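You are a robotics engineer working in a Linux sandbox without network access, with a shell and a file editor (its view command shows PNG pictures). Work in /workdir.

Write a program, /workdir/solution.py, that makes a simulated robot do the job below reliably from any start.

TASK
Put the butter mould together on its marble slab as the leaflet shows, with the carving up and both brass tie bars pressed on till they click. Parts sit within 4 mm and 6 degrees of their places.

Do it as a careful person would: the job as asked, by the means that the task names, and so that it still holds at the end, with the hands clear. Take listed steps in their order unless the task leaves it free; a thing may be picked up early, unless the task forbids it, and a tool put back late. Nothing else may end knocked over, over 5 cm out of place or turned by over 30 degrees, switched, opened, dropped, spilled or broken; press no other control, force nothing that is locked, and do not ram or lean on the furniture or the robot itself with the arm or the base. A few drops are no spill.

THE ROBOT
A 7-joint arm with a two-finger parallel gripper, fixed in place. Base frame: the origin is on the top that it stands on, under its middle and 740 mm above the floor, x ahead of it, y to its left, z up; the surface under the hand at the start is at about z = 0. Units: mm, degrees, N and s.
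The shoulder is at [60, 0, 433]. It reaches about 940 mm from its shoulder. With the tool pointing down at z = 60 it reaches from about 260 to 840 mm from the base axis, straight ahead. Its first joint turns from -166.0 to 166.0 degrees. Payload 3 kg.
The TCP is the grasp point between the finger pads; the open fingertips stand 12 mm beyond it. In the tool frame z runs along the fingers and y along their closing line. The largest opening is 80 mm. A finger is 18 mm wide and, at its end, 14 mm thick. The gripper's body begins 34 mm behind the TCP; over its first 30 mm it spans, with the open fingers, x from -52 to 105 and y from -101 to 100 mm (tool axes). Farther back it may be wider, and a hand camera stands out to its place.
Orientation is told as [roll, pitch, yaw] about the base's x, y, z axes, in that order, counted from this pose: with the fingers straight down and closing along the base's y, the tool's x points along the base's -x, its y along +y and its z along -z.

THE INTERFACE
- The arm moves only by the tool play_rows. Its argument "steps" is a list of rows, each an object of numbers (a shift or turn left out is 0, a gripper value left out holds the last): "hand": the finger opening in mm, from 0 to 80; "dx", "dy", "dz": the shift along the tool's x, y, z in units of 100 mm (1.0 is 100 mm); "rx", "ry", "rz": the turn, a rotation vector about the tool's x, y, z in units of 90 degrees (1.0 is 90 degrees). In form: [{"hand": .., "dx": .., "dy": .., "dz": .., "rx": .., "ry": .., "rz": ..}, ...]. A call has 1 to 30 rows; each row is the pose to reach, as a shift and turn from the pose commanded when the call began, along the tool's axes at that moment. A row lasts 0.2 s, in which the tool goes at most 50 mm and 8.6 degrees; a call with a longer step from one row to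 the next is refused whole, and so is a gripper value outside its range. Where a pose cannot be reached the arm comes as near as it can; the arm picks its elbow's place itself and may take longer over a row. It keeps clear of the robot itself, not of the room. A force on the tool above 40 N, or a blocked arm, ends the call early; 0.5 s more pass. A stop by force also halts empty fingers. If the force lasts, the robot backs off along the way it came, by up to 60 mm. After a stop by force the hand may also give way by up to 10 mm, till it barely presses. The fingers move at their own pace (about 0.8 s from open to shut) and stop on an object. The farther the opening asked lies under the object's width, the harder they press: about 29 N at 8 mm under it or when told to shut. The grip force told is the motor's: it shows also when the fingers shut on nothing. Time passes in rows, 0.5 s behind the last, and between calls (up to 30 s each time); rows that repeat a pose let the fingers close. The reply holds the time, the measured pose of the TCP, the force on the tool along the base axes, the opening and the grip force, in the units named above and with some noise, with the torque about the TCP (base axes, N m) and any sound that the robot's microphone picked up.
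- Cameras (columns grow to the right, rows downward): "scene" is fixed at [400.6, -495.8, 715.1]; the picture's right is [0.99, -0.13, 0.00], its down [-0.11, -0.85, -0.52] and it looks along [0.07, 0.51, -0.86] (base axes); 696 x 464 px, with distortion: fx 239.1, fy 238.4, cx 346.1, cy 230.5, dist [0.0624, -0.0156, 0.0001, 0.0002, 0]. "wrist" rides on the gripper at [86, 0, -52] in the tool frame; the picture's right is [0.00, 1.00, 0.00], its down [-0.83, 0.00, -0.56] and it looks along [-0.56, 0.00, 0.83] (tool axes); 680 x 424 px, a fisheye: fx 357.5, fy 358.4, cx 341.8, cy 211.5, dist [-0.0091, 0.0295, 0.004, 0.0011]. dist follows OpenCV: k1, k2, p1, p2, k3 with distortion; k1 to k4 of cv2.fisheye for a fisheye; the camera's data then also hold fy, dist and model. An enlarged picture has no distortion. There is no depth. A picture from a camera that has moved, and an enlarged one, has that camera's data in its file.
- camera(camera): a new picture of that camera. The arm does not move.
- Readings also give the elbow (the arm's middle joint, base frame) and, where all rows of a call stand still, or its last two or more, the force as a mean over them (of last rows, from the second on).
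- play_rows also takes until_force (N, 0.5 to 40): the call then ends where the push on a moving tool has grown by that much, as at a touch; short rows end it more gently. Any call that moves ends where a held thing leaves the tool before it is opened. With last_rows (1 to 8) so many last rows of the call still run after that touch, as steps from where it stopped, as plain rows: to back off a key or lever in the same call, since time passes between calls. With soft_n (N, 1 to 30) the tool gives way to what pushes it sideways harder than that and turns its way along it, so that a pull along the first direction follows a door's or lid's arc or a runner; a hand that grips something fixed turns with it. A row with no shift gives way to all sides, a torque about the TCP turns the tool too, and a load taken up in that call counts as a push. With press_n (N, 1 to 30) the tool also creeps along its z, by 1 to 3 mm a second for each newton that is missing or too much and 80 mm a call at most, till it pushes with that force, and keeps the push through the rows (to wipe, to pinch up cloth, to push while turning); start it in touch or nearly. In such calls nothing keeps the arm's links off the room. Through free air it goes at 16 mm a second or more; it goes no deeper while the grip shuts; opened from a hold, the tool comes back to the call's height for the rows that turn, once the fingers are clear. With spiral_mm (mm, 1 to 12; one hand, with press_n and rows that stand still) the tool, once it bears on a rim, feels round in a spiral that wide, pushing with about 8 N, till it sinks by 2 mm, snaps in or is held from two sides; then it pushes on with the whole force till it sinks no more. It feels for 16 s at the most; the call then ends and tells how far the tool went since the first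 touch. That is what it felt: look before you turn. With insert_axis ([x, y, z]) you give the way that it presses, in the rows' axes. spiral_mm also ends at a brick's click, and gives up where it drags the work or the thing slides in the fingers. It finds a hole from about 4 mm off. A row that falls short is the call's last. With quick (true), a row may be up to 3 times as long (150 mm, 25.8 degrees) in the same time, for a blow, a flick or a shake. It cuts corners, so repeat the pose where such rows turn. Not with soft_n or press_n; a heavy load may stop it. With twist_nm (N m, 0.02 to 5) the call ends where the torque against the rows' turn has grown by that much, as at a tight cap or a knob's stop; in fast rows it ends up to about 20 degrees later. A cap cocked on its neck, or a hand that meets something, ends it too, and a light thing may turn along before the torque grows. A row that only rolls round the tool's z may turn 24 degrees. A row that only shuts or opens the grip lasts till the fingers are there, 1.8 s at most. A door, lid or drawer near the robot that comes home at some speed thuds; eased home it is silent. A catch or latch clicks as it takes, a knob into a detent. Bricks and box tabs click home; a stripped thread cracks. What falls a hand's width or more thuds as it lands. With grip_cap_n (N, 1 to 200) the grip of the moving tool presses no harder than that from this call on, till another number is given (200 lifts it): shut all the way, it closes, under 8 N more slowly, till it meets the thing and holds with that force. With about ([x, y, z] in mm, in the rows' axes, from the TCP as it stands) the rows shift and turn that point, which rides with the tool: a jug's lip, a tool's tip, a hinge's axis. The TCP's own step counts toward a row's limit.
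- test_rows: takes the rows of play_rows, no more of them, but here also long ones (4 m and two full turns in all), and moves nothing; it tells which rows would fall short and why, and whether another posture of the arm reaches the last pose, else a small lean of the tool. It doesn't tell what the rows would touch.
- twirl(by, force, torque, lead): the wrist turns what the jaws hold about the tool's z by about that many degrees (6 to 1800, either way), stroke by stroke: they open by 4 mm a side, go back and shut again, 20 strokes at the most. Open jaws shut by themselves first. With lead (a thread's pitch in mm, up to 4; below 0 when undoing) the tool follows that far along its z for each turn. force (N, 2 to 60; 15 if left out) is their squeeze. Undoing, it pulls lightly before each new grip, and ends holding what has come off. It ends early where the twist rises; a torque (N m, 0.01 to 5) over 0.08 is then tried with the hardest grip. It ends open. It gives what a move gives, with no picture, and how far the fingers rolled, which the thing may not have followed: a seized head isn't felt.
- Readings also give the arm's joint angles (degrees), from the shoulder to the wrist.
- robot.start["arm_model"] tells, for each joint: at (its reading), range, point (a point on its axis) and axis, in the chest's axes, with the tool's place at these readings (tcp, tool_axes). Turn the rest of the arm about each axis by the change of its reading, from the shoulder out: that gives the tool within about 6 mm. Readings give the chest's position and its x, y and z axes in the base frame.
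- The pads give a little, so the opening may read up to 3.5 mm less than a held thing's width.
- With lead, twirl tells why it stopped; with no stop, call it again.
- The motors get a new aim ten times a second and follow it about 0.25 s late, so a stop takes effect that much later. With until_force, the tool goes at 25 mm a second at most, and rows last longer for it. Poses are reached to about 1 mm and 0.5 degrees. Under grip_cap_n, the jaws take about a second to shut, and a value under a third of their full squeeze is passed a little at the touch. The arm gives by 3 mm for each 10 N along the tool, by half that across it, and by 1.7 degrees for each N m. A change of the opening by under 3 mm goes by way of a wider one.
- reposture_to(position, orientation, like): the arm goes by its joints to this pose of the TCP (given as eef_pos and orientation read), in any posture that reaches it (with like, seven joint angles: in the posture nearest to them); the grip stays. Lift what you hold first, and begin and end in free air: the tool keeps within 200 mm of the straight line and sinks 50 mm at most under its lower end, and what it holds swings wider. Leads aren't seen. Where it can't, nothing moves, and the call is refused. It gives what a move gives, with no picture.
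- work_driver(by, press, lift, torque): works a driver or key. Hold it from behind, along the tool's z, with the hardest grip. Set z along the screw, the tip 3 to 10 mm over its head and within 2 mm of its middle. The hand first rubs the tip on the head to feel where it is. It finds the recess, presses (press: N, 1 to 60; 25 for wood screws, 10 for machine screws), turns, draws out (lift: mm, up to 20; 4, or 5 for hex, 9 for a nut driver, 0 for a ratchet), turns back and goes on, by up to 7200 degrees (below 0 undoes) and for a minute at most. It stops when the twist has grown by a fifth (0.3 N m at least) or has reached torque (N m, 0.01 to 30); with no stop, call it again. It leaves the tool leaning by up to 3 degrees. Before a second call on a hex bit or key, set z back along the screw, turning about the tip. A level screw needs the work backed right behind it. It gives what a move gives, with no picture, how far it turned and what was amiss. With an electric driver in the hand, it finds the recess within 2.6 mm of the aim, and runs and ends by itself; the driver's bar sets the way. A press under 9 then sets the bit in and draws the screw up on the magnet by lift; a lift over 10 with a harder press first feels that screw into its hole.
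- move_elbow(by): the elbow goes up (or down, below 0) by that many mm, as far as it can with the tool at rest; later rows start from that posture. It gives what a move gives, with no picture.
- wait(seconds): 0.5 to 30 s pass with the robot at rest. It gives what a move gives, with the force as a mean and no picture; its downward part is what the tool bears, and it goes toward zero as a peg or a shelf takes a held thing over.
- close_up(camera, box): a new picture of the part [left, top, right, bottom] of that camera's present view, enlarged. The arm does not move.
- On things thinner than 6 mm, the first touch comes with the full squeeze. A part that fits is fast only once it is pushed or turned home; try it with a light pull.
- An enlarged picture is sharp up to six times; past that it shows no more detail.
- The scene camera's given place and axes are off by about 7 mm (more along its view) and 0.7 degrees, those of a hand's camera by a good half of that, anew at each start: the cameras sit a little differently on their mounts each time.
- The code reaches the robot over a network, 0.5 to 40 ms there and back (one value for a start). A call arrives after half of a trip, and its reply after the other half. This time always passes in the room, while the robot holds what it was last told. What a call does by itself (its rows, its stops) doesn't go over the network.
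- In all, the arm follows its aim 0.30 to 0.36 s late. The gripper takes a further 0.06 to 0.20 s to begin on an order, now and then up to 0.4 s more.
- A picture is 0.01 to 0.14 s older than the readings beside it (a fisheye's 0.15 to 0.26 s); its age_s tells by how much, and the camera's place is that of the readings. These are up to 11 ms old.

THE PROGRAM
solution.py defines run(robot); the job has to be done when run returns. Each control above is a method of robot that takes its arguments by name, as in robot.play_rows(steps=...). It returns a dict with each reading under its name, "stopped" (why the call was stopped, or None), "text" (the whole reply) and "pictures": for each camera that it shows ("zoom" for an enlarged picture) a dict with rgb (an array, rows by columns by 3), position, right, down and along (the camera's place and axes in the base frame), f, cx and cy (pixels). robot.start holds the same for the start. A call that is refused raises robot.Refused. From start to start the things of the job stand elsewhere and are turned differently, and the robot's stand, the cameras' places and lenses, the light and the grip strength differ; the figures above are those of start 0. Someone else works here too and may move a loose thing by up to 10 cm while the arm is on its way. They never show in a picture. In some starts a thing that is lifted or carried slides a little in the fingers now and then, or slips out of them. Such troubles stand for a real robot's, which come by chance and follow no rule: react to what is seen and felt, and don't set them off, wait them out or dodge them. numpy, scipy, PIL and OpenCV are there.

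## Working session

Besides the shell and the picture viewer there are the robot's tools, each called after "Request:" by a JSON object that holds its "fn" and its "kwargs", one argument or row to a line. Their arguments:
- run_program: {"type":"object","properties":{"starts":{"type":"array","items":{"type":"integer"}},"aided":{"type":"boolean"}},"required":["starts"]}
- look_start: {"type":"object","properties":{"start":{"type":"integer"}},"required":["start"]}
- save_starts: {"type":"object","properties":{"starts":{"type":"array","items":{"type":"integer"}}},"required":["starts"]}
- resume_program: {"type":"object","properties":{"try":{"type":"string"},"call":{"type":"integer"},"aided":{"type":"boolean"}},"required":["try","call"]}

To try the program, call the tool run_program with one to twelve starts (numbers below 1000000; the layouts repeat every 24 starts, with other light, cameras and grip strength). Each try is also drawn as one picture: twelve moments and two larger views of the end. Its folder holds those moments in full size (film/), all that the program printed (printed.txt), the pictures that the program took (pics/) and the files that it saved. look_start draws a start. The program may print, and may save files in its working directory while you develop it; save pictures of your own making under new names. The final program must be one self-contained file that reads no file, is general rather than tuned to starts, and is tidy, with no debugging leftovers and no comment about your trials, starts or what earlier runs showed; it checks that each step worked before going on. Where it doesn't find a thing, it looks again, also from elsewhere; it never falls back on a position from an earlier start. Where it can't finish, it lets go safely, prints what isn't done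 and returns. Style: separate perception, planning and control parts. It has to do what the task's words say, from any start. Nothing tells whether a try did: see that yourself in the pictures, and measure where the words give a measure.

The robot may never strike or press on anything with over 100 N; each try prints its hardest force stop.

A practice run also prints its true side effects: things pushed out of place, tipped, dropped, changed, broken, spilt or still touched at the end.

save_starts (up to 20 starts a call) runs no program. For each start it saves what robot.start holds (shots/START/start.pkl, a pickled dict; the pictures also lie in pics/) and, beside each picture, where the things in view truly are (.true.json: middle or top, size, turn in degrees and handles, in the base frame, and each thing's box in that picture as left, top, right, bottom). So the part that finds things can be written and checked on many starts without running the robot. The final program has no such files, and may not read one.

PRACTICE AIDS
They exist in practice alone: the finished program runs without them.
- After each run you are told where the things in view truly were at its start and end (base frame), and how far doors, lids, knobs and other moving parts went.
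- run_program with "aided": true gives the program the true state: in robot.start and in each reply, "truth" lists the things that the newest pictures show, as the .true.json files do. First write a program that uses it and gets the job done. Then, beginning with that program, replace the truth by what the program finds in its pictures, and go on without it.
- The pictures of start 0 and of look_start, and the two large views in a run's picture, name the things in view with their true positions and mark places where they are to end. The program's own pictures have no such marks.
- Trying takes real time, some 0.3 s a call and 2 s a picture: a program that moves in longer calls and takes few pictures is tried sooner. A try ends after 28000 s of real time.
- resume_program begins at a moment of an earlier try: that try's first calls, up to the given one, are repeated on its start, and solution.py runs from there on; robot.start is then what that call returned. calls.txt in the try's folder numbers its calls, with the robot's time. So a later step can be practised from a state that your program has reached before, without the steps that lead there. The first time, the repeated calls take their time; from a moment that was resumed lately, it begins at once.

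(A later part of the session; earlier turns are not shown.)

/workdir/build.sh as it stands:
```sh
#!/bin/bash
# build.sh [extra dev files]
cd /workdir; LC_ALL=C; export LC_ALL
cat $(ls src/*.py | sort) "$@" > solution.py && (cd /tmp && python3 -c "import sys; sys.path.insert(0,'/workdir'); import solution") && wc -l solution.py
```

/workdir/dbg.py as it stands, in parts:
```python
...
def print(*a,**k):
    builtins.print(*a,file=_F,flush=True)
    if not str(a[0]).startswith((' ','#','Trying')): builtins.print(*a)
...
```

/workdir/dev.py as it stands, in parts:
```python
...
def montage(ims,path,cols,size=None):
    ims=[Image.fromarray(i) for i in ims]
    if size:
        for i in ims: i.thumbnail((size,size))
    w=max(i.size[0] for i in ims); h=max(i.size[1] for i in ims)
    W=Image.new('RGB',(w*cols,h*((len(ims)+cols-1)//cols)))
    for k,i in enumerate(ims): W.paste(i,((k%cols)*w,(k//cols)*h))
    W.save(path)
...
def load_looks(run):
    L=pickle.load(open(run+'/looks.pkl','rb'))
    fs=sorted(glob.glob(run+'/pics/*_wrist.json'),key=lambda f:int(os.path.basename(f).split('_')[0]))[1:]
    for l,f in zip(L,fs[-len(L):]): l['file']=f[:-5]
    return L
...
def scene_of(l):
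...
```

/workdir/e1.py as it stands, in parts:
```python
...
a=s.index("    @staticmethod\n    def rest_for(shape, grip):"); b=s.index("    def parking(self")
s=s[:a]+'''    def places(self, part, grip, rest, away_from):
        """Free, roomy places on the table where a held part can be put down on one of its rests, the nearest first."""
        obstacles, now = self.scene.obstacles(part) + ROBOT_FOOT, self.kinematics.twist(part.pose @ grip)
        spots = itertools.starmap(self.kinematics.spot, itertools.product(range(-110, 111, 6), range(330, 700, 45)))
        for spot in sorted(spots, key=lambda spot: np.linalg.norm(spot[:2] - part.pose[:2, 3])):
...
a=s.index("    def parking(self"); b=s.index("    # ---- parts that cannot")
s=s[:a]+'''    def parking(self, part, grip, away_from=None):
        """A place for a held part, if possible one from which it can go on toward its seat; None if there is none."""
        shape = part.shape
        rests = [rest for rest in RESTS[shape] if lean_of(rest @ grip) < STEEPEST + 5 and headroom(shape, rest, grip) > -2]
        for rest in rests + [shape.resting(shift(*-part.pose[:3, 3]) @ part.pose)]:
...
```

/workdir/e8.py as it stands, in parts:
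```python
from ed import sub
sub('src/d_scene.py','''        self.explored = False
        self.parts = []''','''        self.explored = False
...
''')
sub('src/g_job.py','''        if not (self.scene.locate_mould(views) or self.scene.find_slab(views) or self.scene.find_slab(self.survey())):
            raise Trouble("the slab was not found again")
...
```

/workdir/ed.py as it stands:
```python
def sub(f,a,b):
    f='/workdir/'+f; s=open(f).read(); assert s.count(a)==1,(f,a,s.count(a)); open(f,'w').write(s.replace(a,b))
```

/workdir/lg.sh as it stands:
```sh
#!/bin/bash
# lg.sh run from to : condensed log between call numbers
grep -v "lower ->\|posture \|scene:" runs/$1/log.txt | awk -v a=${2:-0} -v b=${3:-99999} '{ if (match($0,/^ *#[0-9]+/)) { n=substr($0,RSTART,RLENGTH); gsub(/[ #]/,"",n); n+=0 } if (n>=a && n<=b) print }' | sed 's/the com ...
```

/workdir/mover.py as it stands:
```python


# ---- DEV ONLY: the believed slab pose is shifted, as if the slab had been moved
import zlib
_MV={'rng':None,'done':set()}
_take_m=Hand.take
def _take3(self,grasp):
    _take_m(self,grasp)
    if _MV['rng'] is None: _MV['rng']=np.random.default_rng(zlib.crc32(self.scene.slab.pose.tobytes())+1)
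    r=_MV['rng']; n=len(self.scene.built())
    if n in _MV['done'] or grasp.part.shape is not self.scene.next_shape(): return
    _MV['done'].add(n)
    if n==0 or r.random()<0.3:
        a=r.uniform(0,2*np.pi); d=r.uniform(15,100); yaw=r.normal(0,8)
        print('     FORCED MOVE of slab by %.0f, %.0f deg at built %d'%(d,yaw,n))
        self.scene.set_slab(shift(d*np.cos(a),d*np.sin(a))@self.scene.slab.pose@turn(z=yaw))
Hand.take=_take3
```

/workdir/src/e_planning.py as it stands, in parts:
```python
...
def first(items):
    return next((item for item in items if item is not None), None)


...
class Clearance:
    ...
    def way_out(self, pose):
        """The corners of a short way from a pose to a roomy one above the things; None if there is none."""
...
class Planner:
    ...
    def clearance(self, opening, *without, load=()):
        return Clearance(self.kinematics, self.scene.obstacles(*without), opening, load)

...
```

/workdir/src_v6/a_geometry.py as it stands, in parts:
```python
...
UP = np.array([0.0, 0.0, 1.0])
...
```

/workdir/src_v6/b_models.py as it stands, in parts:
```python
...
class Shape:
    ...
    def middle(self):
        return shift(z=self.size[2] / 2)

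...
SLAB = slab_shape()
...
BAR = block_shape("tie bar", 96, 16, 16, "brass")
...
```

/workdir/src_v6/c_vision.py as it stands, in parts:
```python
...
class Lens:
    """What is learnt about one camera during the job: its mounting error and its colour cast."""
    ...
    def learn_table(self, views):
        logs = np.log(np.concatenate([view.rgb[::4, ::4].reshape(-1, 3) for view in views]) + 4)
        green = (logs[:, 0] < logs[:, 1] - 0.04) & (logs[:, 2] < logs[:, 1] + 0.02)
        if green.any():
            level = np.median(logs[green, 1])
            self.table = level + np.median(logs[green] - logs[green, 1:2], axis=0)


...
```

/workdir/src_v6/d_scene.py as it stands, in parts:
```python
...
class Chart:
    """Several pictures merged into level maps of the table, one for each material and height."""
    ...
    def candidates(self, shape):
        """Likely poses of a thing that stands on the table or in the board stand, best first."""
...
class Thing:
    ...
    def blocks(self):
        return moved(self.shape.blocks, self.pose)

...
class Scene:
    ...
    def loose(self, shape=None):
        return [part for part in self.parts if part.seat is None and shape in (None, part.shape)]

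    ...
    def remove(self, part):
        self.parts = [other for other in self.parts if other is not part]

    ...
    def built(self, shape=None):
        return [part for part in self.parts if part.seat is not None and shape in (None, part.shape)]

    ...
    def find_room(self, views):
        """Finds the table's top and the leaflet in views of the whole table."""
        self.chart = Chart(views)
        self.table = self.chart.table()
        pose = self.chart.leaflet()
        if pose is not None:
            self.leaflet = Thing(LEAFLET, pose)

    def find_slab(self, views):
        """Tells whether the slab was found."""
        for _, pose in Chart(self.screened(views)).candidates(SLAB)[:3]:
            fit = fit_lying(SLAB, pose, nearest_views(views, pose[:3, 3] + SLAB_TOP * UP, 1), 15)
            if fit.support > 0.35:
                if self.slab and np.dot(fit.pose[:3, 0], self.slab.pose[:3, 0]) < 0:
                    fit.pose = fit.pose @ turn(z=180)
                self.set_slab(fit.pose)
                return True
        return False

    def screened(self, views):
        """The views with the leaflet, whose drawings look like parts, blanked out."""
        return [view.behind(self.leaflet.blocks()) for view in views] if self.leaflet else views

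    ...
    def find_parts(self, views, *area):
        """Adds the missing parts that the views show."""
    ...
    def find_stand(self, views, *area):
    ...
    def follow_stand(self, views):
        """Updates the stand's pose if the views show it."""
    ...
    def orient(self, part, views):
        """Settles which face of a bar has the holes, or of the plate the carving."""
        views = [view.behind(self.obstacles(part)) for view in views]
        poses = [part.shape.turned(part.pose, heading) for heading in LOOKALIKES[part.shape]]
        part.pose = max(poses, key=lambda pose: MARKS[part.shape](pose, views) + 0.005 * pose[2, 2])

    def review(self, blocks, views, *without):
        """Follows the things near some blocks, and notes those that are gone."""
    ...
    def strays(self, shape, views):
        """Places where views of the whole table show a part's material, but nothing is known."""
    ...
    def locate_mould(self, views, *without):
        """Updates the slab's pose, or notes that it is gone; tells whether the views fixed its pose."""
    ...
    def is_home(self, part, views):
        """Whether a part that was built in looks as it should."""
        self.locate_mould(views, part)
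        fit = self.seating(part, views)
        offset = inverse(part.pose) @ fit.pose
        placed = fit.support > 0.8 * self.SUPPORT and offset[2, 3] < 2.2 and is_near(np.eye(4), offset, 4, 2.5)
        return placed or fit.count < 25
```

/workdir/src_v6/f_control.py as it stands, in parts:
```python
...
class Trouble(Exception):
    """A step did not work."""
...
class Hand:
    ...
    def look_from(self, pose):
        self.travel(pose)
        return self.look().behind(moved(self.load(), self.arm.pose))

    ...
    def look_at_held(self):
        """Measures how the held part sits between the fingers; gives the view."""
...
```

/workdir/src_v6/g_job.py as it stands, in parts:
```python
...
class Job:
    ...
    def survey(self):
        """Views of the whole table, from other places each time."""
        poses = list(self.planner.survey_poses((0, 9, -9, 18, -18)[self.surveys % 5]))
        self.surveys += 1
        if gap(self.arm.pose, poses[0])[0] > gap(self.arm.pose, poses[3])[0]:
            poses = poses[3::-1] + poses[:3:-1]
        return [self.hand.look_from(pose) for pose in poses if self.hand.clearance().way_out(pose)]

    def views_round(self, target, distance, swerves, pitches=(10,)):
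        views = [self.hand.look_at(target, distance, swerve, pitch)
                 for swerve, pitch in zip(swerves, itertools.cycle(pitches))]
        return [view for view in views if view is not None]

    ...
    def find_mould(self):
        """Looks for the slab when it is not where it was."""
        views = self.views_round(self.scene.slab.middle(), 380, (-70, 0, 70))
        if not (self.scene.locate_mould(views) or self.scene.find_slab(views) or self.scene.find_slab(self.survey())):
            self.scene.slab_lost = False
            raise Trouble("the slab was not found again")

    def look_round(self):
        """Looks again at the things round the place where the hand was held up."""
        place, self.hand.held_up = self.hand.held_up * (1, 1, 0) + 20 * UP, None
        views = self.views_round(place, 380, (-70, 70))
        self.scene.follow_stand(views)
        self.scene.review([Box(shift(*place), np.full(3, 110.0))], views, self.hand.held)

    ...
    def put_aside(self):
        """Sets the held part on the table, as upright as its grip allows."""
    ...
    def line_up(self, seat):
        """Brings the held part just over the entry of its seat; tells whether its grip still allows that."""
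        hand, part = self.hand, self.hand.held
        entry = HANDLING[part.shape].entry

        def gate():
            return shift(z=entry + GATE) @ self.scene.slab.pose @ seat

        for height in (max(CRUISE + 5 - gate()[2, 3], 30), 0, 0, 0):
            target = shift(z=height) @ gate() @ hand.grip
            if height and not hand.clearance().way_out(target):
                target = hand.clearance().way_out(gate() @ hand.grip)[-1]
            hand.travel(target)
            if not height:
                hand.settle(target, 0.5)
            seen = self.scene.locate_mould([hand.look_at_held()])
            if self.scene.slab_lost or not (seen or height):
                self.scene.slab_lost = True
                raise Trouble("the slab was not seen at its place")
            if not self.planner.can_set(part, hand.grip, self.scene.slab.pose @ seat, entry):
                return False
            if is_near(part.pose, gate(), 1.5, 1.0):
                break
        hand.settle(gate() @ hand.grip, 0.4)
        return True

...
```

View /workdir/v/a.png

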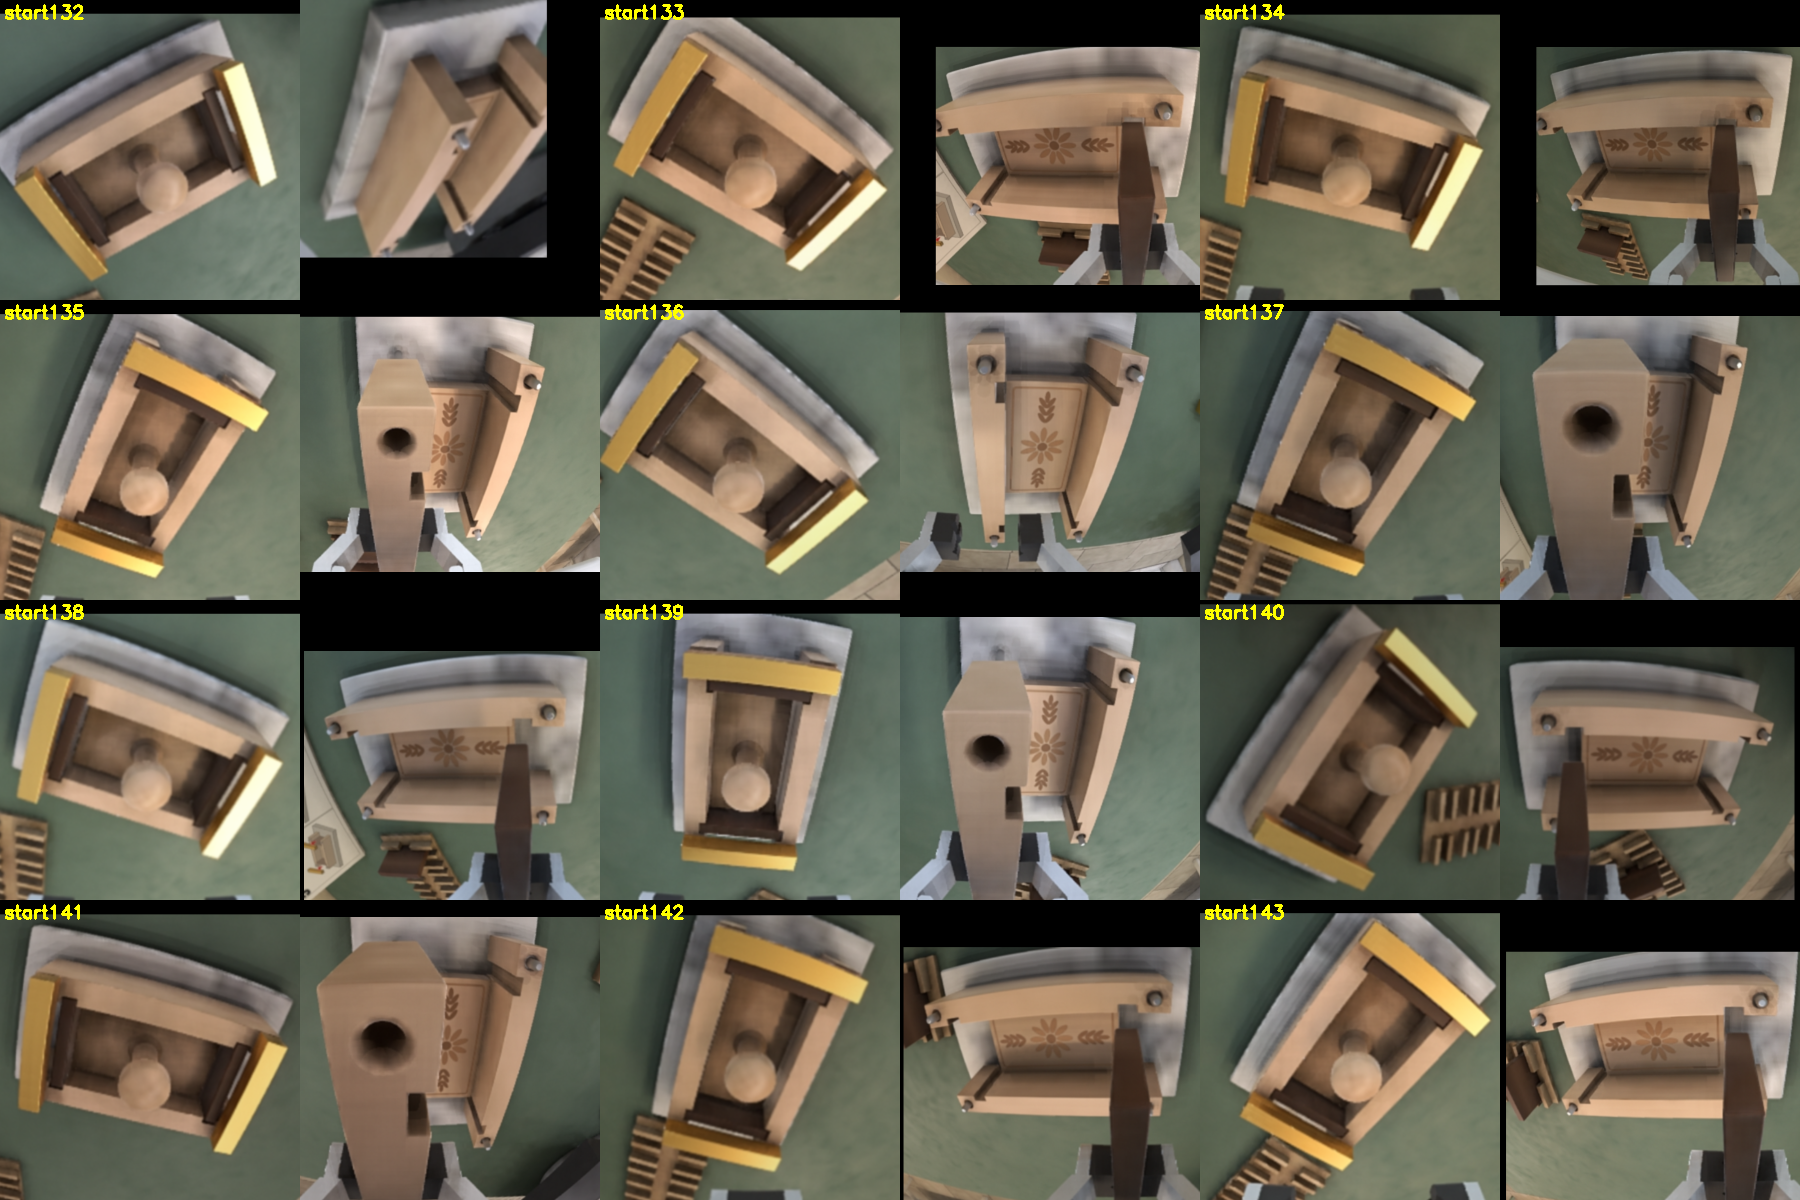

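View /workdir/runs/036_start137/film.png

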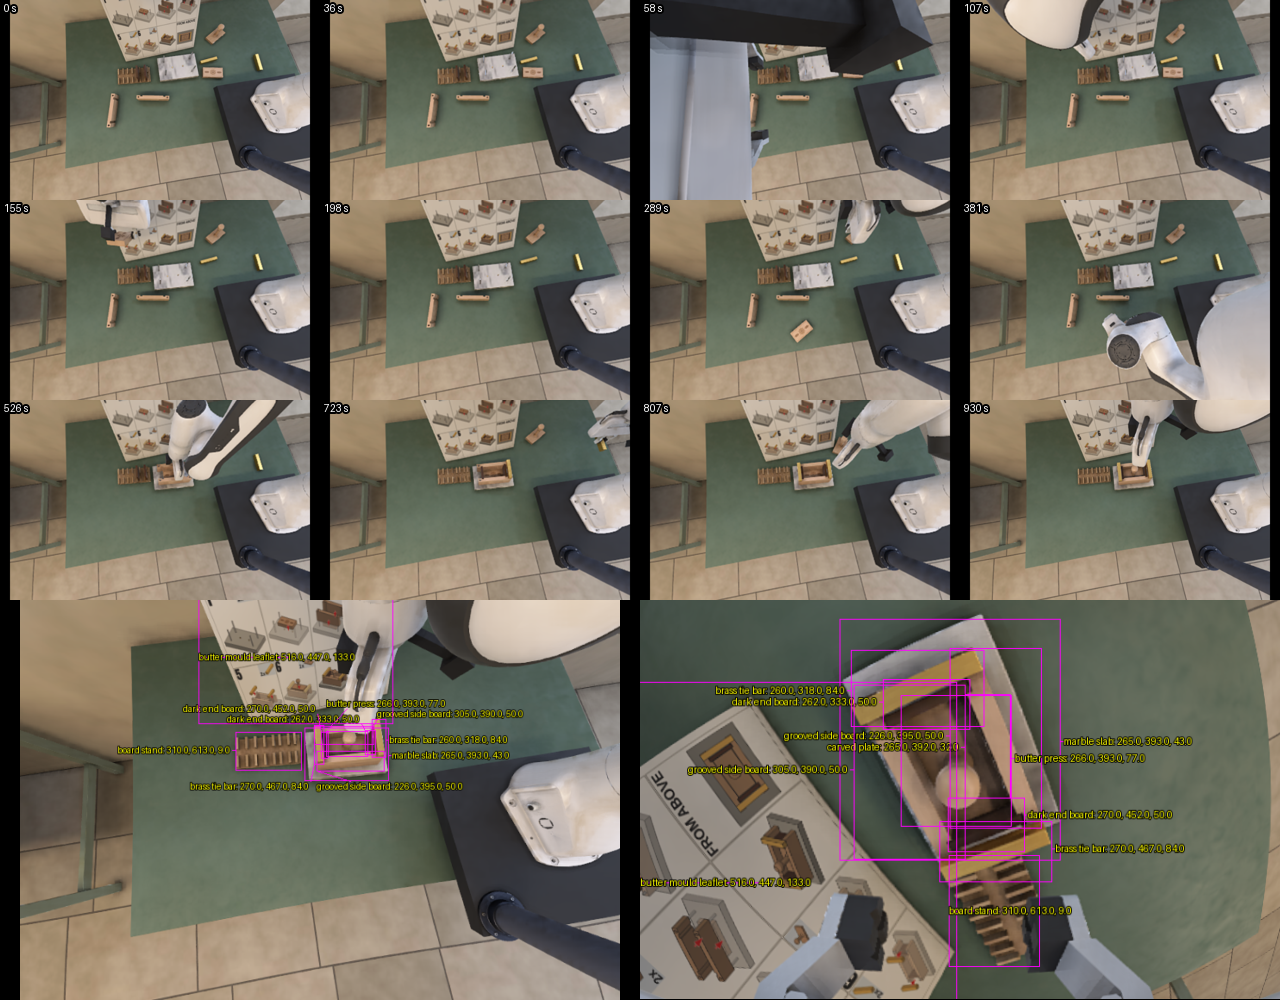

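```bash
cd /workdir && cp solution.py final_v6.py && ./build.sh dbg.py && ls runs/036_start137/pics/*wrist.png | sed 's/.*\///' | tr '\n' ' ' && export OMP_NUM_THREADS=1 && python3 - <<'E'
from dev import *
fs=sorted(glob.glob('runs/036_start137/pics/*_wrist.png'),key=lambda f:int(os.path.basename(f).split('_')[0]))
fs=[f for f in fs if 60<int(os.path.basename(f).split('_')[0])<125][:11]
g=sorted(glob.glob('runs/036_start132/pics/*_wrist.png'),key=lambda f:int(os.path.basename(f).split('_')[0]))
fs.append([f for f in g if int(os.path.basename(f).split('_')[0])>85][0])
ims=[]
for f in fs:
    im=np.array(Image.open(f).convert('RGB')); cv2.putText(im,f[9:17]+' '+os.path.basename(f)[:3],(5,30),0,1,(255,255,0),2); ims.append(im)
montage(ims,'v/a.png',4,420)
E
```

```text
2804 solution.py
000_wrist.png 005_wrist.png 008_wrist.png 013_wrist.png 020_wrist.png 026_wrist.png 030_wrist.png 035_wrist.png 040_wrist.png 045_wrist.png 050_wrist.png 054_wrist.png 059_wrist.png 063_wrist.png 068_wrist.png 073_wrist.png 077_wrist.png 085_wrist.png 098_wrist.png 107_wrist.png 110_wrist.png 114_wrist.png 117_wrist.png 120_wrist.png 125_wrist.png 128_wrist.png 133_wrist.png 139_wrist.png 144_wrist.png 148_wrist.png 152_wrist.png 157_wrist.png 161_wrist.png 166_wrist.png 175_wrist.png 178_wrist.png 183_wrist.png 187_wrist.png 195_wrist.png 201_wrist.png 204_wrist.png 207_wrist.png 212_wrist.png 215_wrist.png 218_wrist.png 224_wrist.png 230_wrist.png 237_wrist.png 249_wrist.png 259_wrist.png 269_wrist.png 275_wrist.png 287_wrist.png 297_wrist.png 308_wrist.png 312_wrist.png 326_wrist.png 329_wrist.png 345_wrist.png 350_wrist.png 362_wrist.png 367_wrist.png 382_wrist.png 386_wrist.png 395_wrist.png 403_wrist.png 418_wrist.png 424_wrist.png 436_wrist.png 443_wrist.png 455_wrist.png 464_wrist.png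 481_wrist.png 490_wrist.png 493_wrist.png 499_wrist.png 504_wrist.png 519_wrist.png 526_wrist.png 530_wrist.png 533_wrist.png 539_wrist.png 544_wrist.png 555_wrist.png 560_wrist.png 575_wrist.png 579_wrist.png 582_wrist.png 585_wrist.png 
```

View /workdir/v/a.png

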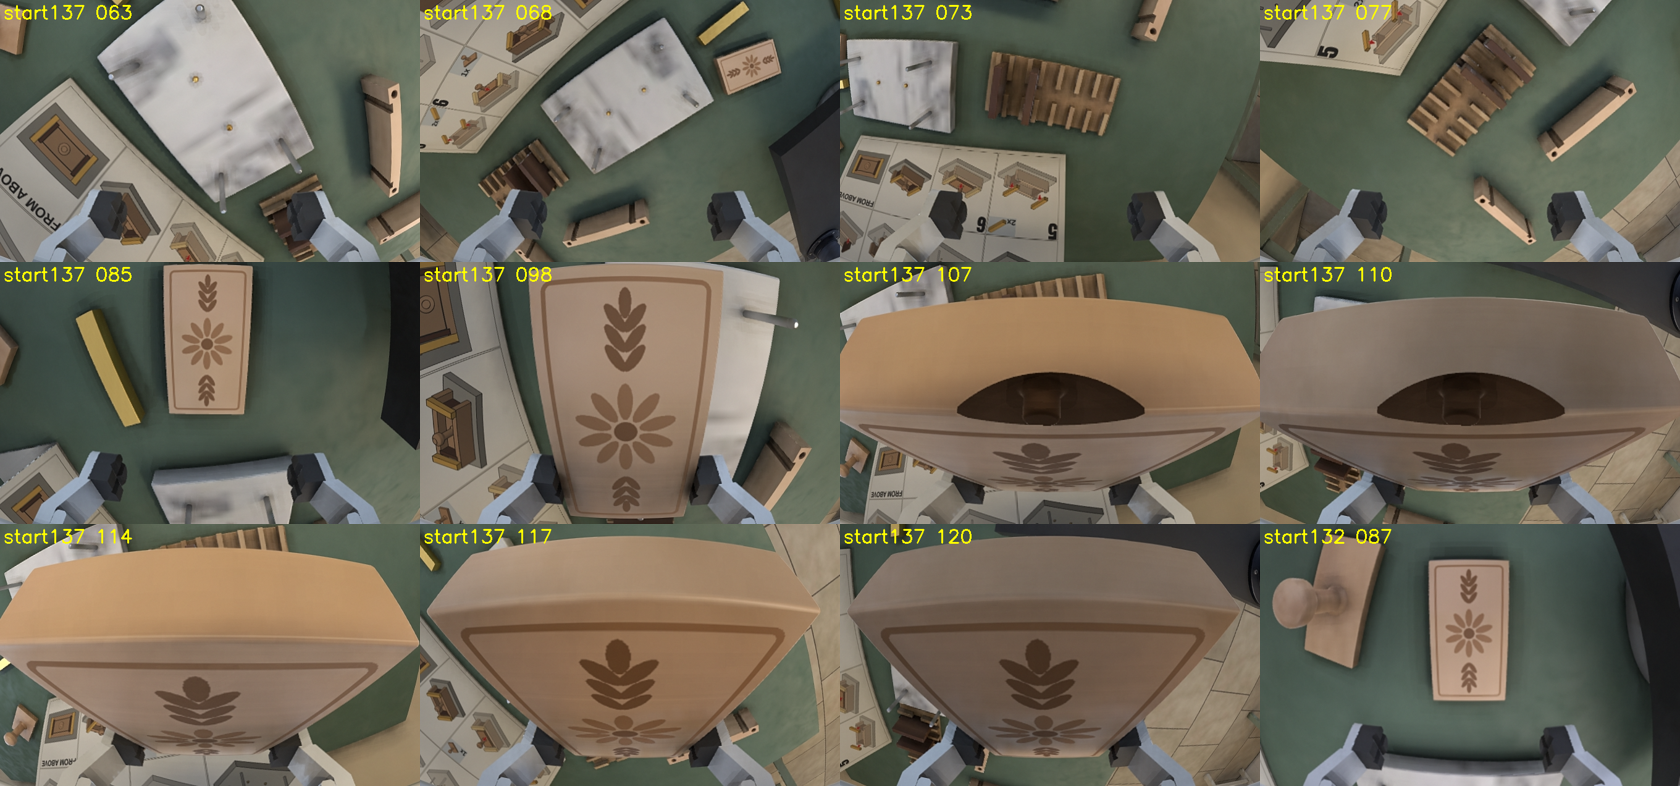

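Request:
{"fn": "run_program", "kwargs": {
  "starts": [137,121,131,142],
  "aided": true
}}

```text
start 137: the program ran to its end; ended at 703 s after 424 calls; force stops 0; side effects: none; picture: runs/037_start137/film.png
truly, at the start (base frame, mm): marble slab middle [314.0, 356.0, 43.0], turned 88.0 degrees; carved plate middle [249.0, 164.0, 8.0], turned -102.0 degrees; grooved side board middle [123.0, 740.0, 26.0], turned 168.0 degrees; dark end board middle [308.0, 585.0, 32.0], turned -94.0 degrees; grooved side board middle [154.0, 522.0, 26.0], turned -100.0 degrees; dark end board middle [305.0, 541.0, 32.0], turned -94.0 degrees; butter press middle [480.0, 90.0, 37.0], turned -59.0 degrees; brass tie bar middle [328.0, 168.0, 8.0], turned -174.0 degrees; brass tie bar middle [264.0, -94.0, 8.0], turned 87.0 degrees; butter mould leaflet middle [516.0, 447.0, 133.0], turned -87.0 degrees; board stand middle [310.0, 613.0, 9.0], turned -94.0 degrees
truly, at the end (base frame, mm): marble slab middle [314.0, 356.0, 43.0], turned 88.0 degrees; carved plate middle [313.0, 356.0, 32.0], turned -92.0 degrees; grooved side board middle [353.0, 354.0, 50.0], turned 88.0 degrees; dark end board middle [313.0, 296.0, 50.0], turned -92.0 degrees; grooved side board middle [275.0, 357.0, 50.0], turned -92.0 degrees; dark end board middle [317.0, 415.0, 50.0], turned -92.0 degrees; butter press middle [314.0, 355.0, 77.0], turned -92.0 degrees; brass tie bar middle [311.0, 281.0, 84.0], turned -92.0 degrees; brass tie bar middle [316.0, 431.0, 84.0], turned -92.0 degrees; butter mould leaflet middle [516.0, 447.0, 133.0], turned -87.0 degrees; board stand middle [310.0, 613.0, 9.0], turned -94.0 degrees
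The butter mould is put together.
END calls 424 t 702.8 cpu 71

start 121: the program ran to its end; ended at 866 s after 452 calls; force stops 0; side effects: none; picture: runs/037_start121/film.png
truly, at the start (base frame, mm): marble slab middle [250.0, 252.0, 43.0], turned -145.0 degrees; carved plate middle [216.0, 39.0, 8.0], turned -68.0 degrees; grooved side board middle [223.0, 685.0, 26.0], turned 0.0 degrees; dark end board middle [266.0, 463.0, 32.0], turned -87.0 degrees; grooved side board middle [465.0, 646.0, 26.0], turned 64.0 degrees; dark end board middle [268.0, 419.0, 32.0], turned -87.0 degrees; butter press middle [321.0, 38.0, 37.0], turned -100.0 degrees; brass tie bar middle [491.0, -26.0, 8.0], turned -62.0 degrees; brass tie bar middle [368.0, -87.0, 8.0], turned -145.0 degrees; board stand middle [265.0, 491.0, 9.0], turned -87.0 degrees
truly, at the end (base frame, mm): marble slab middle [250.0, 252.0, 43.0], turned -145.0 degrees; carved plate middle [250.0, 252.0, 32.0], turned 35.0 degrees; grooved side board middle [228.0, 284.0, 50.0], turned -145.0 degrees; dark end board middle [299.0, 286.0, 50.0], turned -145.0 degrees; grooved side board middle [272.0, 220.0, 50.0], turned 35.0 degrees; dark end board middle [201.0, 217.0, 50.0], turned -146.0 degrees; butter press middle [251.0, 252.0, 77.0], turned -145.0 degrees; brass tie bar middle [188.0, 209.0, 84.0], turned -145.0 degrees; brass tie bar middle [311.0, 295.0, 84.0], turned 35.0 degrees; butter mould leaflet middle [537.0, 278.0, 133.0], turned -99.0 degrees; board stand middle [263.0, 494.0, 9.0], turned -85.0 degrees
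The butter mould is put together.
END calls 452 t 866.0 cpu 167

start 131: the program ran to its end; ended at 1074 s after 605 calls; force stops 0; side effects: none; picture: runs/037_start131/film.png
truly, at the start (base frame, mm): marble slab middle [490.0, 190.0, 43.0], turned -126.0 degrees; carved plate middle [200.0, 9.0, 8.0], turned 135.0 degrees; grooved side board middle [806.0, 423.0, 32.0], turned 137.0 degrees; dark end board middle [737.0, 351.0, 32.0], turned -133.0 degrees; grooved side board middle [519.0, 492.0, 26.0], turned 59.0 degrees; dark end board middle [707.0, 319.0, 32.0], turned -133.0 degrees; butter press middle [358.0, 16.0, 37.0], turned -144.0 degrees; brass tie bar middle [338.0, -141.0, 8.0], turned 6.0 degrees; brass tie bar middle [284.0, 125.0, 8.0], turned -65.0 degrees
truly, at the end (base frame, mm): marble slab middle [490.0, 190.0, 43.0], turned -126.0 degrees; grooved side board middle [459.0, 213.0, 50.0], turned -126.0 degrees; dark end board middle [527.0, 238.0, 50.0], turned 53.0 degrees; grooved side board middle [522.0, 167.0, 50.0], turned 54.0 degrees; dark end board middle [456.0, 141.0, 50.0], turned 54.0 degrees; butter press middle [490.0, 189.0, 77.0], turned -126.0 degrees; brass tie bar middle [535.0, 251.0, 84.0], turned 54.0 degrees; brass tie bar middle [446.0, 129.0, 84.0], turned 53.0 degrees; butter mould leaflet middle [725.0, 27.0, 133.0], turned -149.0 degrees; board stand middle [774.0, 389.0, 9.0], turned -134.0 degrees
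The butter mould is put together.
END calls 605 t 1073.7 cpu 123

start 142: the program ran to its end; ended at 1969 s after 997 calls; force stops 0; side effects: none; picture: runs/037_start142/film.png
truly, at the start (base frame, mm): marble slab middle [461.0, 103.0, 43.0], turned -134.0 degrees; carved plate middle [265.0, -26.0, 8.0], turned -134.0 degrees; grooved side board middle [814.0, 360.0, 26.0], turned 73.0 degrees; dark end board middle [628.0, 214.0, 32.0], turned -136.0 degrees; grooved side board middle [663.0, 247.0, 32.0], turned 134.0 degrees; dark end board middle [597.0, 183.0, 32.0], turned -136.0 degrees; butter press middle [328.0, -118.0, 37.0], turned -130.0 degrees; brass tie bar middle [199.0, -181.0, 8.0], turned 167.0 degrees; brass tie bar middle [177.0, -264.0, 8.0], turned -142.0 degrees; board stand middle [648.0, 233.0, 9.0], turned -136.0 degrees; butter mould leaflet middle [624.0, -153.0, 133.0], turned -149.0 degrees
truly, at the end (base frame, mm): marble slab middle [452.0, 53.0, 43.0], turned -134.0 degrees; grooved side board middle [424.0, 81.0, 50.0], turned -134.0 degrees; dark end board middle [495.0, 96.0, 50.0], turned 46.0 degrees; grooved side board middle [481.0, 26.0, 50.0], turned 46.0 degrees; dark end board middle [411.0, 9.0, 50.0], turned 46.0 degrees; butter press middle [452.0, 53.0, 77.0], turned -134.0 degrees; brass tie bar middle [504.0, 108.0, 84.0], turned -134.0 degrees; brass tie bar middle [400.0, -1.0, 84.0], turned -134.0 degrees; butter mould leaflet middle [624.0, -153.0, 133.0], turned -149.0 degrees; board stand middle [651.0, 235.0, 9.0], turned -136.0 degrees
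The butter mould is put together.
END calls 997 t 1968.6 cpu 294
```

```bash
cd /workdir && W=150 ./lg.sh 037_start142 60 1000 | grep -v "REFUSED\|orient\|-> True\|seating\|stand moved" | head -120; echo; for r in 137 121 131; do grep -A3 -m1 "line_up" runs/037_start$r/log.txt | grep mould; done
```

```text
#65 t100 take(G(carved plate at [265. -25.3] grip [30. 0. 16.6] [ 0. 10. 0.] roll 0))
#76 t130 line_up(P([ 0. 0. 24.] 0))
 mould -> False [0. 0. 0.] z-0.0 nofit 0.00/inf 0.00/inf
Trying again: the hand was held up on its way
#83 t140 look_round()
 mould -> False [0. 0. 0.] z-0.0 nofit 0.07/0.4 0.07/0.4
#91 t154 find_mould()
 mould -> False [0. 0. 0.] z-0.0 nofit 0.06/0.4 0.08/0.3
#102 t173 line_up(P([ 0. 0. 24.] 0))
 mould -> False [0. 0. 0.] z-0.0 sup 0.80 n394 d0.2
#105 t178 put_aside()
#110 t185 put_down(P([370.9 209.6 0. ] 60))
#118 t201 take(G(carved plate at [370.9 209.6] grip [ 0. 0. 15.] [0. 0. 0.] roll 0))
#130 t221 line_up(P([ 0. 0. 24.] 0))
#145 t238 insert(P([ 0. 0. 24.] 0))
#151 t248 take(G(side board at [663.8 247. ] grip [-12. 0. 38.] [0. 0. 0.] roll 0))
#162 t271 line_up(P([ 0. -39. 24.] 0))
#173 t285 insert(P([ 0. -39. 24.] 0))
#182 t305 take(G(side board at [815.3 358.8] grip [-42. 0. 38.] [ 0. -20. 0.] roll 0))
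#191 t346 put_aside()
 #194 play_rows pos [595.8, 364.5, 138.0] op 0.0: stopped in row 1: the held thing left the tool; 
Trying again: the side board slipped out of the fingers
#194 t350 search(side board, [632.4 386. 20. ])
 fallen side board -> [621.6 370.1 26. ] att 0 up [ -0. -0. 100.] true ([621.0, 370.0, 26.0], 0, [0.0, 52.0])
#206 t370 take(G(side board at [621.6 370.1] grip [12. -0. 38.] [ 0. 0. 180.] roll 0))
#216 t398 line_up(P([ 0. 39. 24.] 180))
#224 t411 insert(P([ 0. 39. 24.] 180))
#233 t432 take(G(end board at [628.7 214. ] grip [12. 0. 40.] [0. 0. 0.] roll 0))
 #245 play_rows pos [621.0, 224.7, 131.2] op 0.0: stopped in row 3: the held thing left the tool; 
Trying again: the end board slipped out of the fingers
#245 t455 search(end board, [628.8 216.4 20. ])
 fallen end board -> [510.1 285.7 5. ] att 2 up [ -0. -100. 0.] true ([509.0, 283.0, 5.0], 90, [0.0, 10.0])
 fallen end board -> [510. 284.7 5. ] att 2 up [ 0. 100. 0.] true ([509.0, 283.0, 5.0], 90, [0.0, 10.0])
#266 t497 take(G(end board at [498.3 261.5] grip [22. 11.8 26. ] [-84.9 35.2 -35.2] roll 0))
#280 t538 put_aside()
#286 t548 put_down(P([495.8 262.6 34. ] -60))
#296 t566 take(G(end board at [495.8 262.6] grip [22. 0. 26.] [ 0. 45. 0.] roll 0))
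 end board -> False [0. 0. 0. 0. 0. 0.] nofit 0.38/0.8 0.31/5.2
Trying again: the end board is no longer at its place
#311 t607 search(end board, [482.8 285.1 20. ])
 fallen end board -> [483.1 284.8 34. ] att 1 up [100. 0. 0.] true ([482.0, 284.0, 34.0], 90, [0.0, 68.0])
 fallen end board -> [483.1 284.8 34. ] att 1 up [100. 0. 0.] true ([482.0, 284.0, 34.0], 90, [0.0, 68.0])
#336 t664 take(G(end board at [495.9 262.2] grip [22. 0. 12.] [-163.1 0. -76.1] roll 0))
#347 t694 put_aside()
#354 t705 put_down(P([482.8 285.1 52. ] 60))
#365 t723 take(G(end board at [482.8 285.1] grip [-12. 0. 40.] [ 0. 0. 180.] roll 0))
#376 t743 line_up(P([-60. 0. 24.] -90))
 #378 play_rows pos [458.1, 109.2, 146.6] op 0.0: stopped in row 10: the held thing left the tool; 
Trying again: the end board slipped out of the fingers
#380 t749 search(end board, [461.9 98.3 20. ])
 fallen end board -> [579. 162.7 13.7] att 2 up [-1. 90. 44.] true ([577.0, 163.0, 15.0], 116, [-1.0, 31.0])
 fallen end board -> [578.2 163.2 14.7] att 2 up [ 1. -89. 45.] true ([577.0, 163.0, 15.0], 116, [-1.0, 31.0])
#399 t791 take(G(end board at [561.4 147.1] grip [-0. -7. 54.] [ 50.5 -50.5 79.3] roll 0))
#411 t826 put_aside()
 end board -> False [0. 0. 0. 0. 0. 0.] nofit 0.29/0.8 0.21/0.8
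#419 t839 put_down(P([679.2 128.7 4.8] -137))
#428 t854 search(end board, [695.2 111.9 20. ])
 fallen end board -> [731.7 74.7 5. ] att 2 up [ 0. -100. 0.] true ([731.0, 74.0, 5.0], 90, [0.0, 10.0])
 fallen end board -> [731.6 74.9 5. ] att 2 up [ -0. 100. 0.] true ([731.0, 74.0, 5.0], 90, [0.0, 10.0])
#448 t898 take(G(end board at [749.4 55.9] grip [ 0. 9. 26.] [-69.3 69.3 69.3] roll 0))
#461 t936 put_aside()
#466 t944 put_down(P([765.5 119.7 5. ] -90))
#471 t957 take(G(end board at [765.5 119.7] grip [-22. 11.8 26. ] [ 41.8 -100.8 -100.8] roll 0))
#486 t985 put_aside()
#493 t998 put_down(P([752.5 97.2 34. ] 120))
#499 t1012 take(G(end board at [752.5 97.2] grip [-22. 0. 40.] [ 83.1 -0. -159.7] roll 0))
#517 t1044 put_aside()
#523 t1055 put_down(P([445.5 259.9 0. ] -150))
#535 t1074 take(G(end board at [445.5 259.9] grip [-12. 0. 40.] [ 0. 0. 180.] roll 0))
#546 t1094 line_up(P([-60. 0. 24.] -90))
#566 t1118 insert(P([-60. 0. 24.] -90))
#574 t1136 take(G(end board at [604.9 189.8] grip [12. 0. 40.] [0. 0. 0.] roll 0))
 end board -> False [0. 0. 0. 0. 0. 0.] nofit 0.75/1.6 0.15/1.0
Trying again: the end board is no longer at its place
#578 t1142 search(end board, [604.9 189.8 20. ])
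 fallen end board -> [578.2 163.4 13.7] att 2 up [-1. 89. 45.] true ([577.0, 163.0, 15.0], 116, [-1.0, 31.0])
 fallen end board -> [577.9 163.5 14.4] att 2 up [-0. 90. 44.] true ([577.0, 163.0, 15.0], 116, [-1.0, 31.0])
#601 t1190 take(G(end board at [561. 147.4] grip [ 0. 6.7 18.7] [-19.6 -19.6 -88.4] roll 0))
 #611 play_rows pos [570.6, 157.0, 90.5] op 0.0: stopped in row 6: the held thing left the tool; 
Trying again: the end board slipped out of the fingers
#613 t1222 search(end board, [577.3 163.4 20. ])
 fallen end board -> [570.6 157.7 12.9] att 2 up [ 1. -92. 39.] true ([569.0, 157.0, 14.0], 113, [-1.0, 28.0])
 fallen end board -> [570.4 158. 13.2] att 2 up [ 0. -93. 38.] true ([569.0, 157.0, 14.0], 113, [-1.0, 28.0])
#633 t1261 take(G(end board at [555.4 139.2] grip [-0. -7. 26.] [ 35.2 -35.2 84.9] roll 0))
#645 t1293 put_aside()
 #647 play_rows pos [484.2, 279.2, 120.0] op 0.0: heard: thud | stopped in row 6: the held thing left the tool; 
Trying again: the end board slipped out of the fingers
#649 t1300 search(end board, [484.9 281.9 20. ])
 fallen end board -> [530.8 225.1 5. ] att 2 up [ 0. 100. 0.] true ([530.0, 225.0, 5.0], 90, [0.0, 10.0])
 fallen end board -> [530.9 225.4 5. ] att 2 up [ -0. 100. 0.] true ([530.0, 225.0, 5.0], 90, [0.0, 10.0])
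#670 t1344 take(G(end board at [509.9 240.8] grip [ 0. 11.3 12. ] [-107.3 107.3 33.8] roll 0))
#682 t1379 put_aside()
#688 t1388 put_down(P([482.8 285.1 52. ] 90))
#695 t1402 take(G(end board at [482.8 285.1] grip [-12. 0. 40.] [ 0. 0. 180.] roll 0))
#706 t1424 line_up(P([60. 0. 24.] -90))
 #708 play_rows pos [484.0, 110.2, 149.4] op 0.2: stopped in row 7: the held thing left the tool; 
Trying again: the end board slipped out of the fingers
#710 t1430 search(end board, [492.4 102. 20. ])
 fallen end board -> [489.8 219.7 5. ] att 2 up [ 0. -100. 0.] true ([488.0, 219.0, 5.0], 90, [0.0, 10.0])
 fallen end board -> [489. 219.7 5. ] att 2 up [ -0. 100. 0.] true ([488.0, 219.0, 5.0], 90, [0.0, 10.0])
#730 t1471 take(G(end board at [504.2 240.8] grip [-22. 11.8 26. ] [ 41.8 -100.8 -100.8] roll 0))
#741 t1504 put_aside()
#747 t1516 put_down(P([469.8 307.6 34. ] -60))
#755 t1531 take(G(end board at [469.8 307.6] grip [-22. 0. 26.] [ -0. -135. -0.] roll 0))
#776 t1585 put_aside()
#783 t1597 put_down(P([482.8 285.1 52. ] -150))
#792 t1613 take(G(end board at [482.8 285.1] grip [12. 0. 40.] [0. 0. 0.] roll 0))
#803 t1633 line_up(P([60. 0. 24.] 90))
#818 t1651 insert(P([60. 0. 24.] 90))
#824 t1668 press_home(end board)
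#831 t1684 take(G(tie bar at [ 176.5 -263.5] grip [ 0. 0. 15.] [ 0. 0. 180.] roll 0))
 #845 play_rows pos [176.4, -264.5, 99.1] op 0.0: stopped in row 6: the held thing left the tool; 
Trying again: the tie bar slipped out of the fingers
#847 t1714 search(tie bar, [ 176.6 -264.8 20. ])
 fallen tie bar -> [ 177.9 -263. 8. ] att 2 up [ -0. 100. -0.] true ([178.0, -264.0, 8.0], 0, [0.0, 16.0])
 fallen tie bar -> [ 177.9 -263. 8. ] att 2 up [ -0. 100. -0.] true ([178.0, -264.0, 8.0], 0, [0.0, 16.0])
#876 t1765 take(G(tie bar at [ 177.9 -263. ] grip [ 0. 0. 15.] [0. 0. 0.] roll 0))
#890 t1798 line_up(P([-75. 0. 76.] -90))
#907 t1818 insert(P([-75. 0. 76.] -90))
 #909 play_rows pos [400.0, -0.7, 91.2] op 16.1: heard: snap | stopped in row 6: F, as far along as the tool got

     mould -> True [ 0.  -0.3  0. ] z0.4 sup 0.84 n139 d0.3
     mould -> True [-0.3  0.8  0. ] z0.1 sup 0.90 n95 d0.6
     mould -> True [ 0.1 -0.1  0. ] z0.3 sup 0.87 n130 d0.3
```

```bash
cd /workdir && cat > e10.py <<'E'
from ed import sub
sub('src/g_job.py','''        """Looks for the slab when it is not where it was."""
        views = self.views_round(self.scene.slab.middle(), 380, (-70, 0, 70))
        if not (self.scene.locate_mould(views) or self.scene.find_slab(views) or self.scene.find_slab(self.survey())):
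            self.scene.slab_lost = False
            raise Trouble("the slab was not found again")
''','''        """Looks for the slab round its last place, then all over the table; for that, the hand is emptied first."""
        views = self.views_round(self.scene.slab.middle(), 380, (-70, 0, 70))
        if self.scene.locate_mould(views) or self.scene.find_slab(views):
            return
        if self.hand.held is not None:
            self.keep_clear = self.scene.slab.middle()
            self.put_aside()
        elif not self.scene.find_slab(self.survey()):
            self.scene.slab_lost = False
            raise Trouble("the slab was not found again")
''')
sub('src/g_job.py','''        """Looks again at the things round the place where the hand was held up."""
        place, self.hand.held_up = self.hand.held_up * (1, 1, 0) + 20 * UP, None
''','''        """Looks again at what the hand holds, and at the things round the place where it was held up."""
        place, self.hand.held_up = self.hand.held_up * (1, 1, 0) + 20 * UP, None
        if self.hand.held is not None:
            self.hand.look_at_held()
''')
sub('src/g_job.py','''            if self.scene.slab_lost or not (seen or height):
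                self.scene.slab_lost = True
''','''            if height and not seen:
                seen = self.scene.locate_mould(self.views_round(self.scene.slab.middle(), 300, (0,)))
            if not seen:
                self.scene.slab_lost = True
''')
E
python3 e10.py; export OMP_NUM_THREADS=1; cat > t20.py <<'E'
from dev import *
import traceback
L=load_looks('runs/037_start137'); l=L[30]; sc,held=scene_of(l)
part=sc.built()[0]; loose=sc.loose()[0]
for name,f in dict(locate_mould=lambda:sc.locate_mould([]),find_slab=lambda:sc.find_slab([]),follow_stand=lambda:sc.follow_stand([]),review=lambda:sc.review(loose.blocks(),[]),review2=lambda:sc.review(part.blocks(),[]),is_home=lambda:sc.is_home(part,[]),strays=lambda:sc.strays(BAR,[]),find_stand=lambda:sc.find_stand([]),find_parts=lambda:(sc.remove(loose),sc.find_parts([])),orient=lambda:sc.orient(part,[]),room=lambda:sc.find_room([]),table=lambda:Lens().learn_table([])).items():
    try: print(name,f())
    except Exception as e: print(name,'EXC',repr(e)[:100],traceback.extract_tb(e.__traceback__)[-1].line)
E
python3 t20.py
```

```text
locate_mould False
find_slab EXC ValueError('zero-size array to reduction operation maximum which has no identity') return umr_maximum(a, axis, None, out, keepdims, initial, where)
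follow_stand None
review None
review2 None
is_home True
strays EXC ValueError('zero-size array to reduction operation maximum which has no identity') return umr_maximum(a, axis, None, out, keepdims, initial, where)
find_stand EXC ValueError('zero-size array to reduction operation maximum which has no identity') return umr_maximum(a, axis, None, out, keepdims, initial, where)
find_parts EXC ValueError('zero-size array to reduction operation maximum which has no identity') return umr_maximum(a, axis, None, out, keepdims, initial, where)
orient EXC KeyError(Shape(name='side board', size=(170, 18, 52.0), material='wood', blocks=[Box(pose=array([[ 1 part.pose = max(poses, key=lambda pose: MARKS[part.shape](pose, views) + 0.005 * pose[2, 2])
room EXC ValueError('zero-size array to reduction operation maximum which has no identity') return umr_maximum(a, axis, None, out, keepdims, initial, where)
table EXC ValueError('need at least one array to concatenate') logs = np.log(np.concatenate([view.rgb[::4, ::4].reshape(-1, 3) for view in views]) + 4)
```

```bash
cd /workdir && python3 - <<'E'
from ed import sub
sub('src/d_scene.py','''        for _, pose in Chart(self.screened(views)).candidates(SLAB)[:3]:
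''','''        for _, pose in Chart(self.screened(views)).candidates(SLAB)[:3] if views else ():
''')
sub('src/g_job.py','''        return [self.hand.look_from(pose) for pose in poses if self.hand.clearance().way_out(pose)]
''','''        views = [self.hand.look_from(pose) for pose in poses if self.hand.clearance().way_out(pose)]
        if not views:
            raise Trouble("the table cannot be overlooked")
        return views
''')
sub('src/g_job.py','the table cannot be overlooked','there is no place to view the table from')
E
./build.sh dbg.py mover.py
```

```text
2833 solution.py
```

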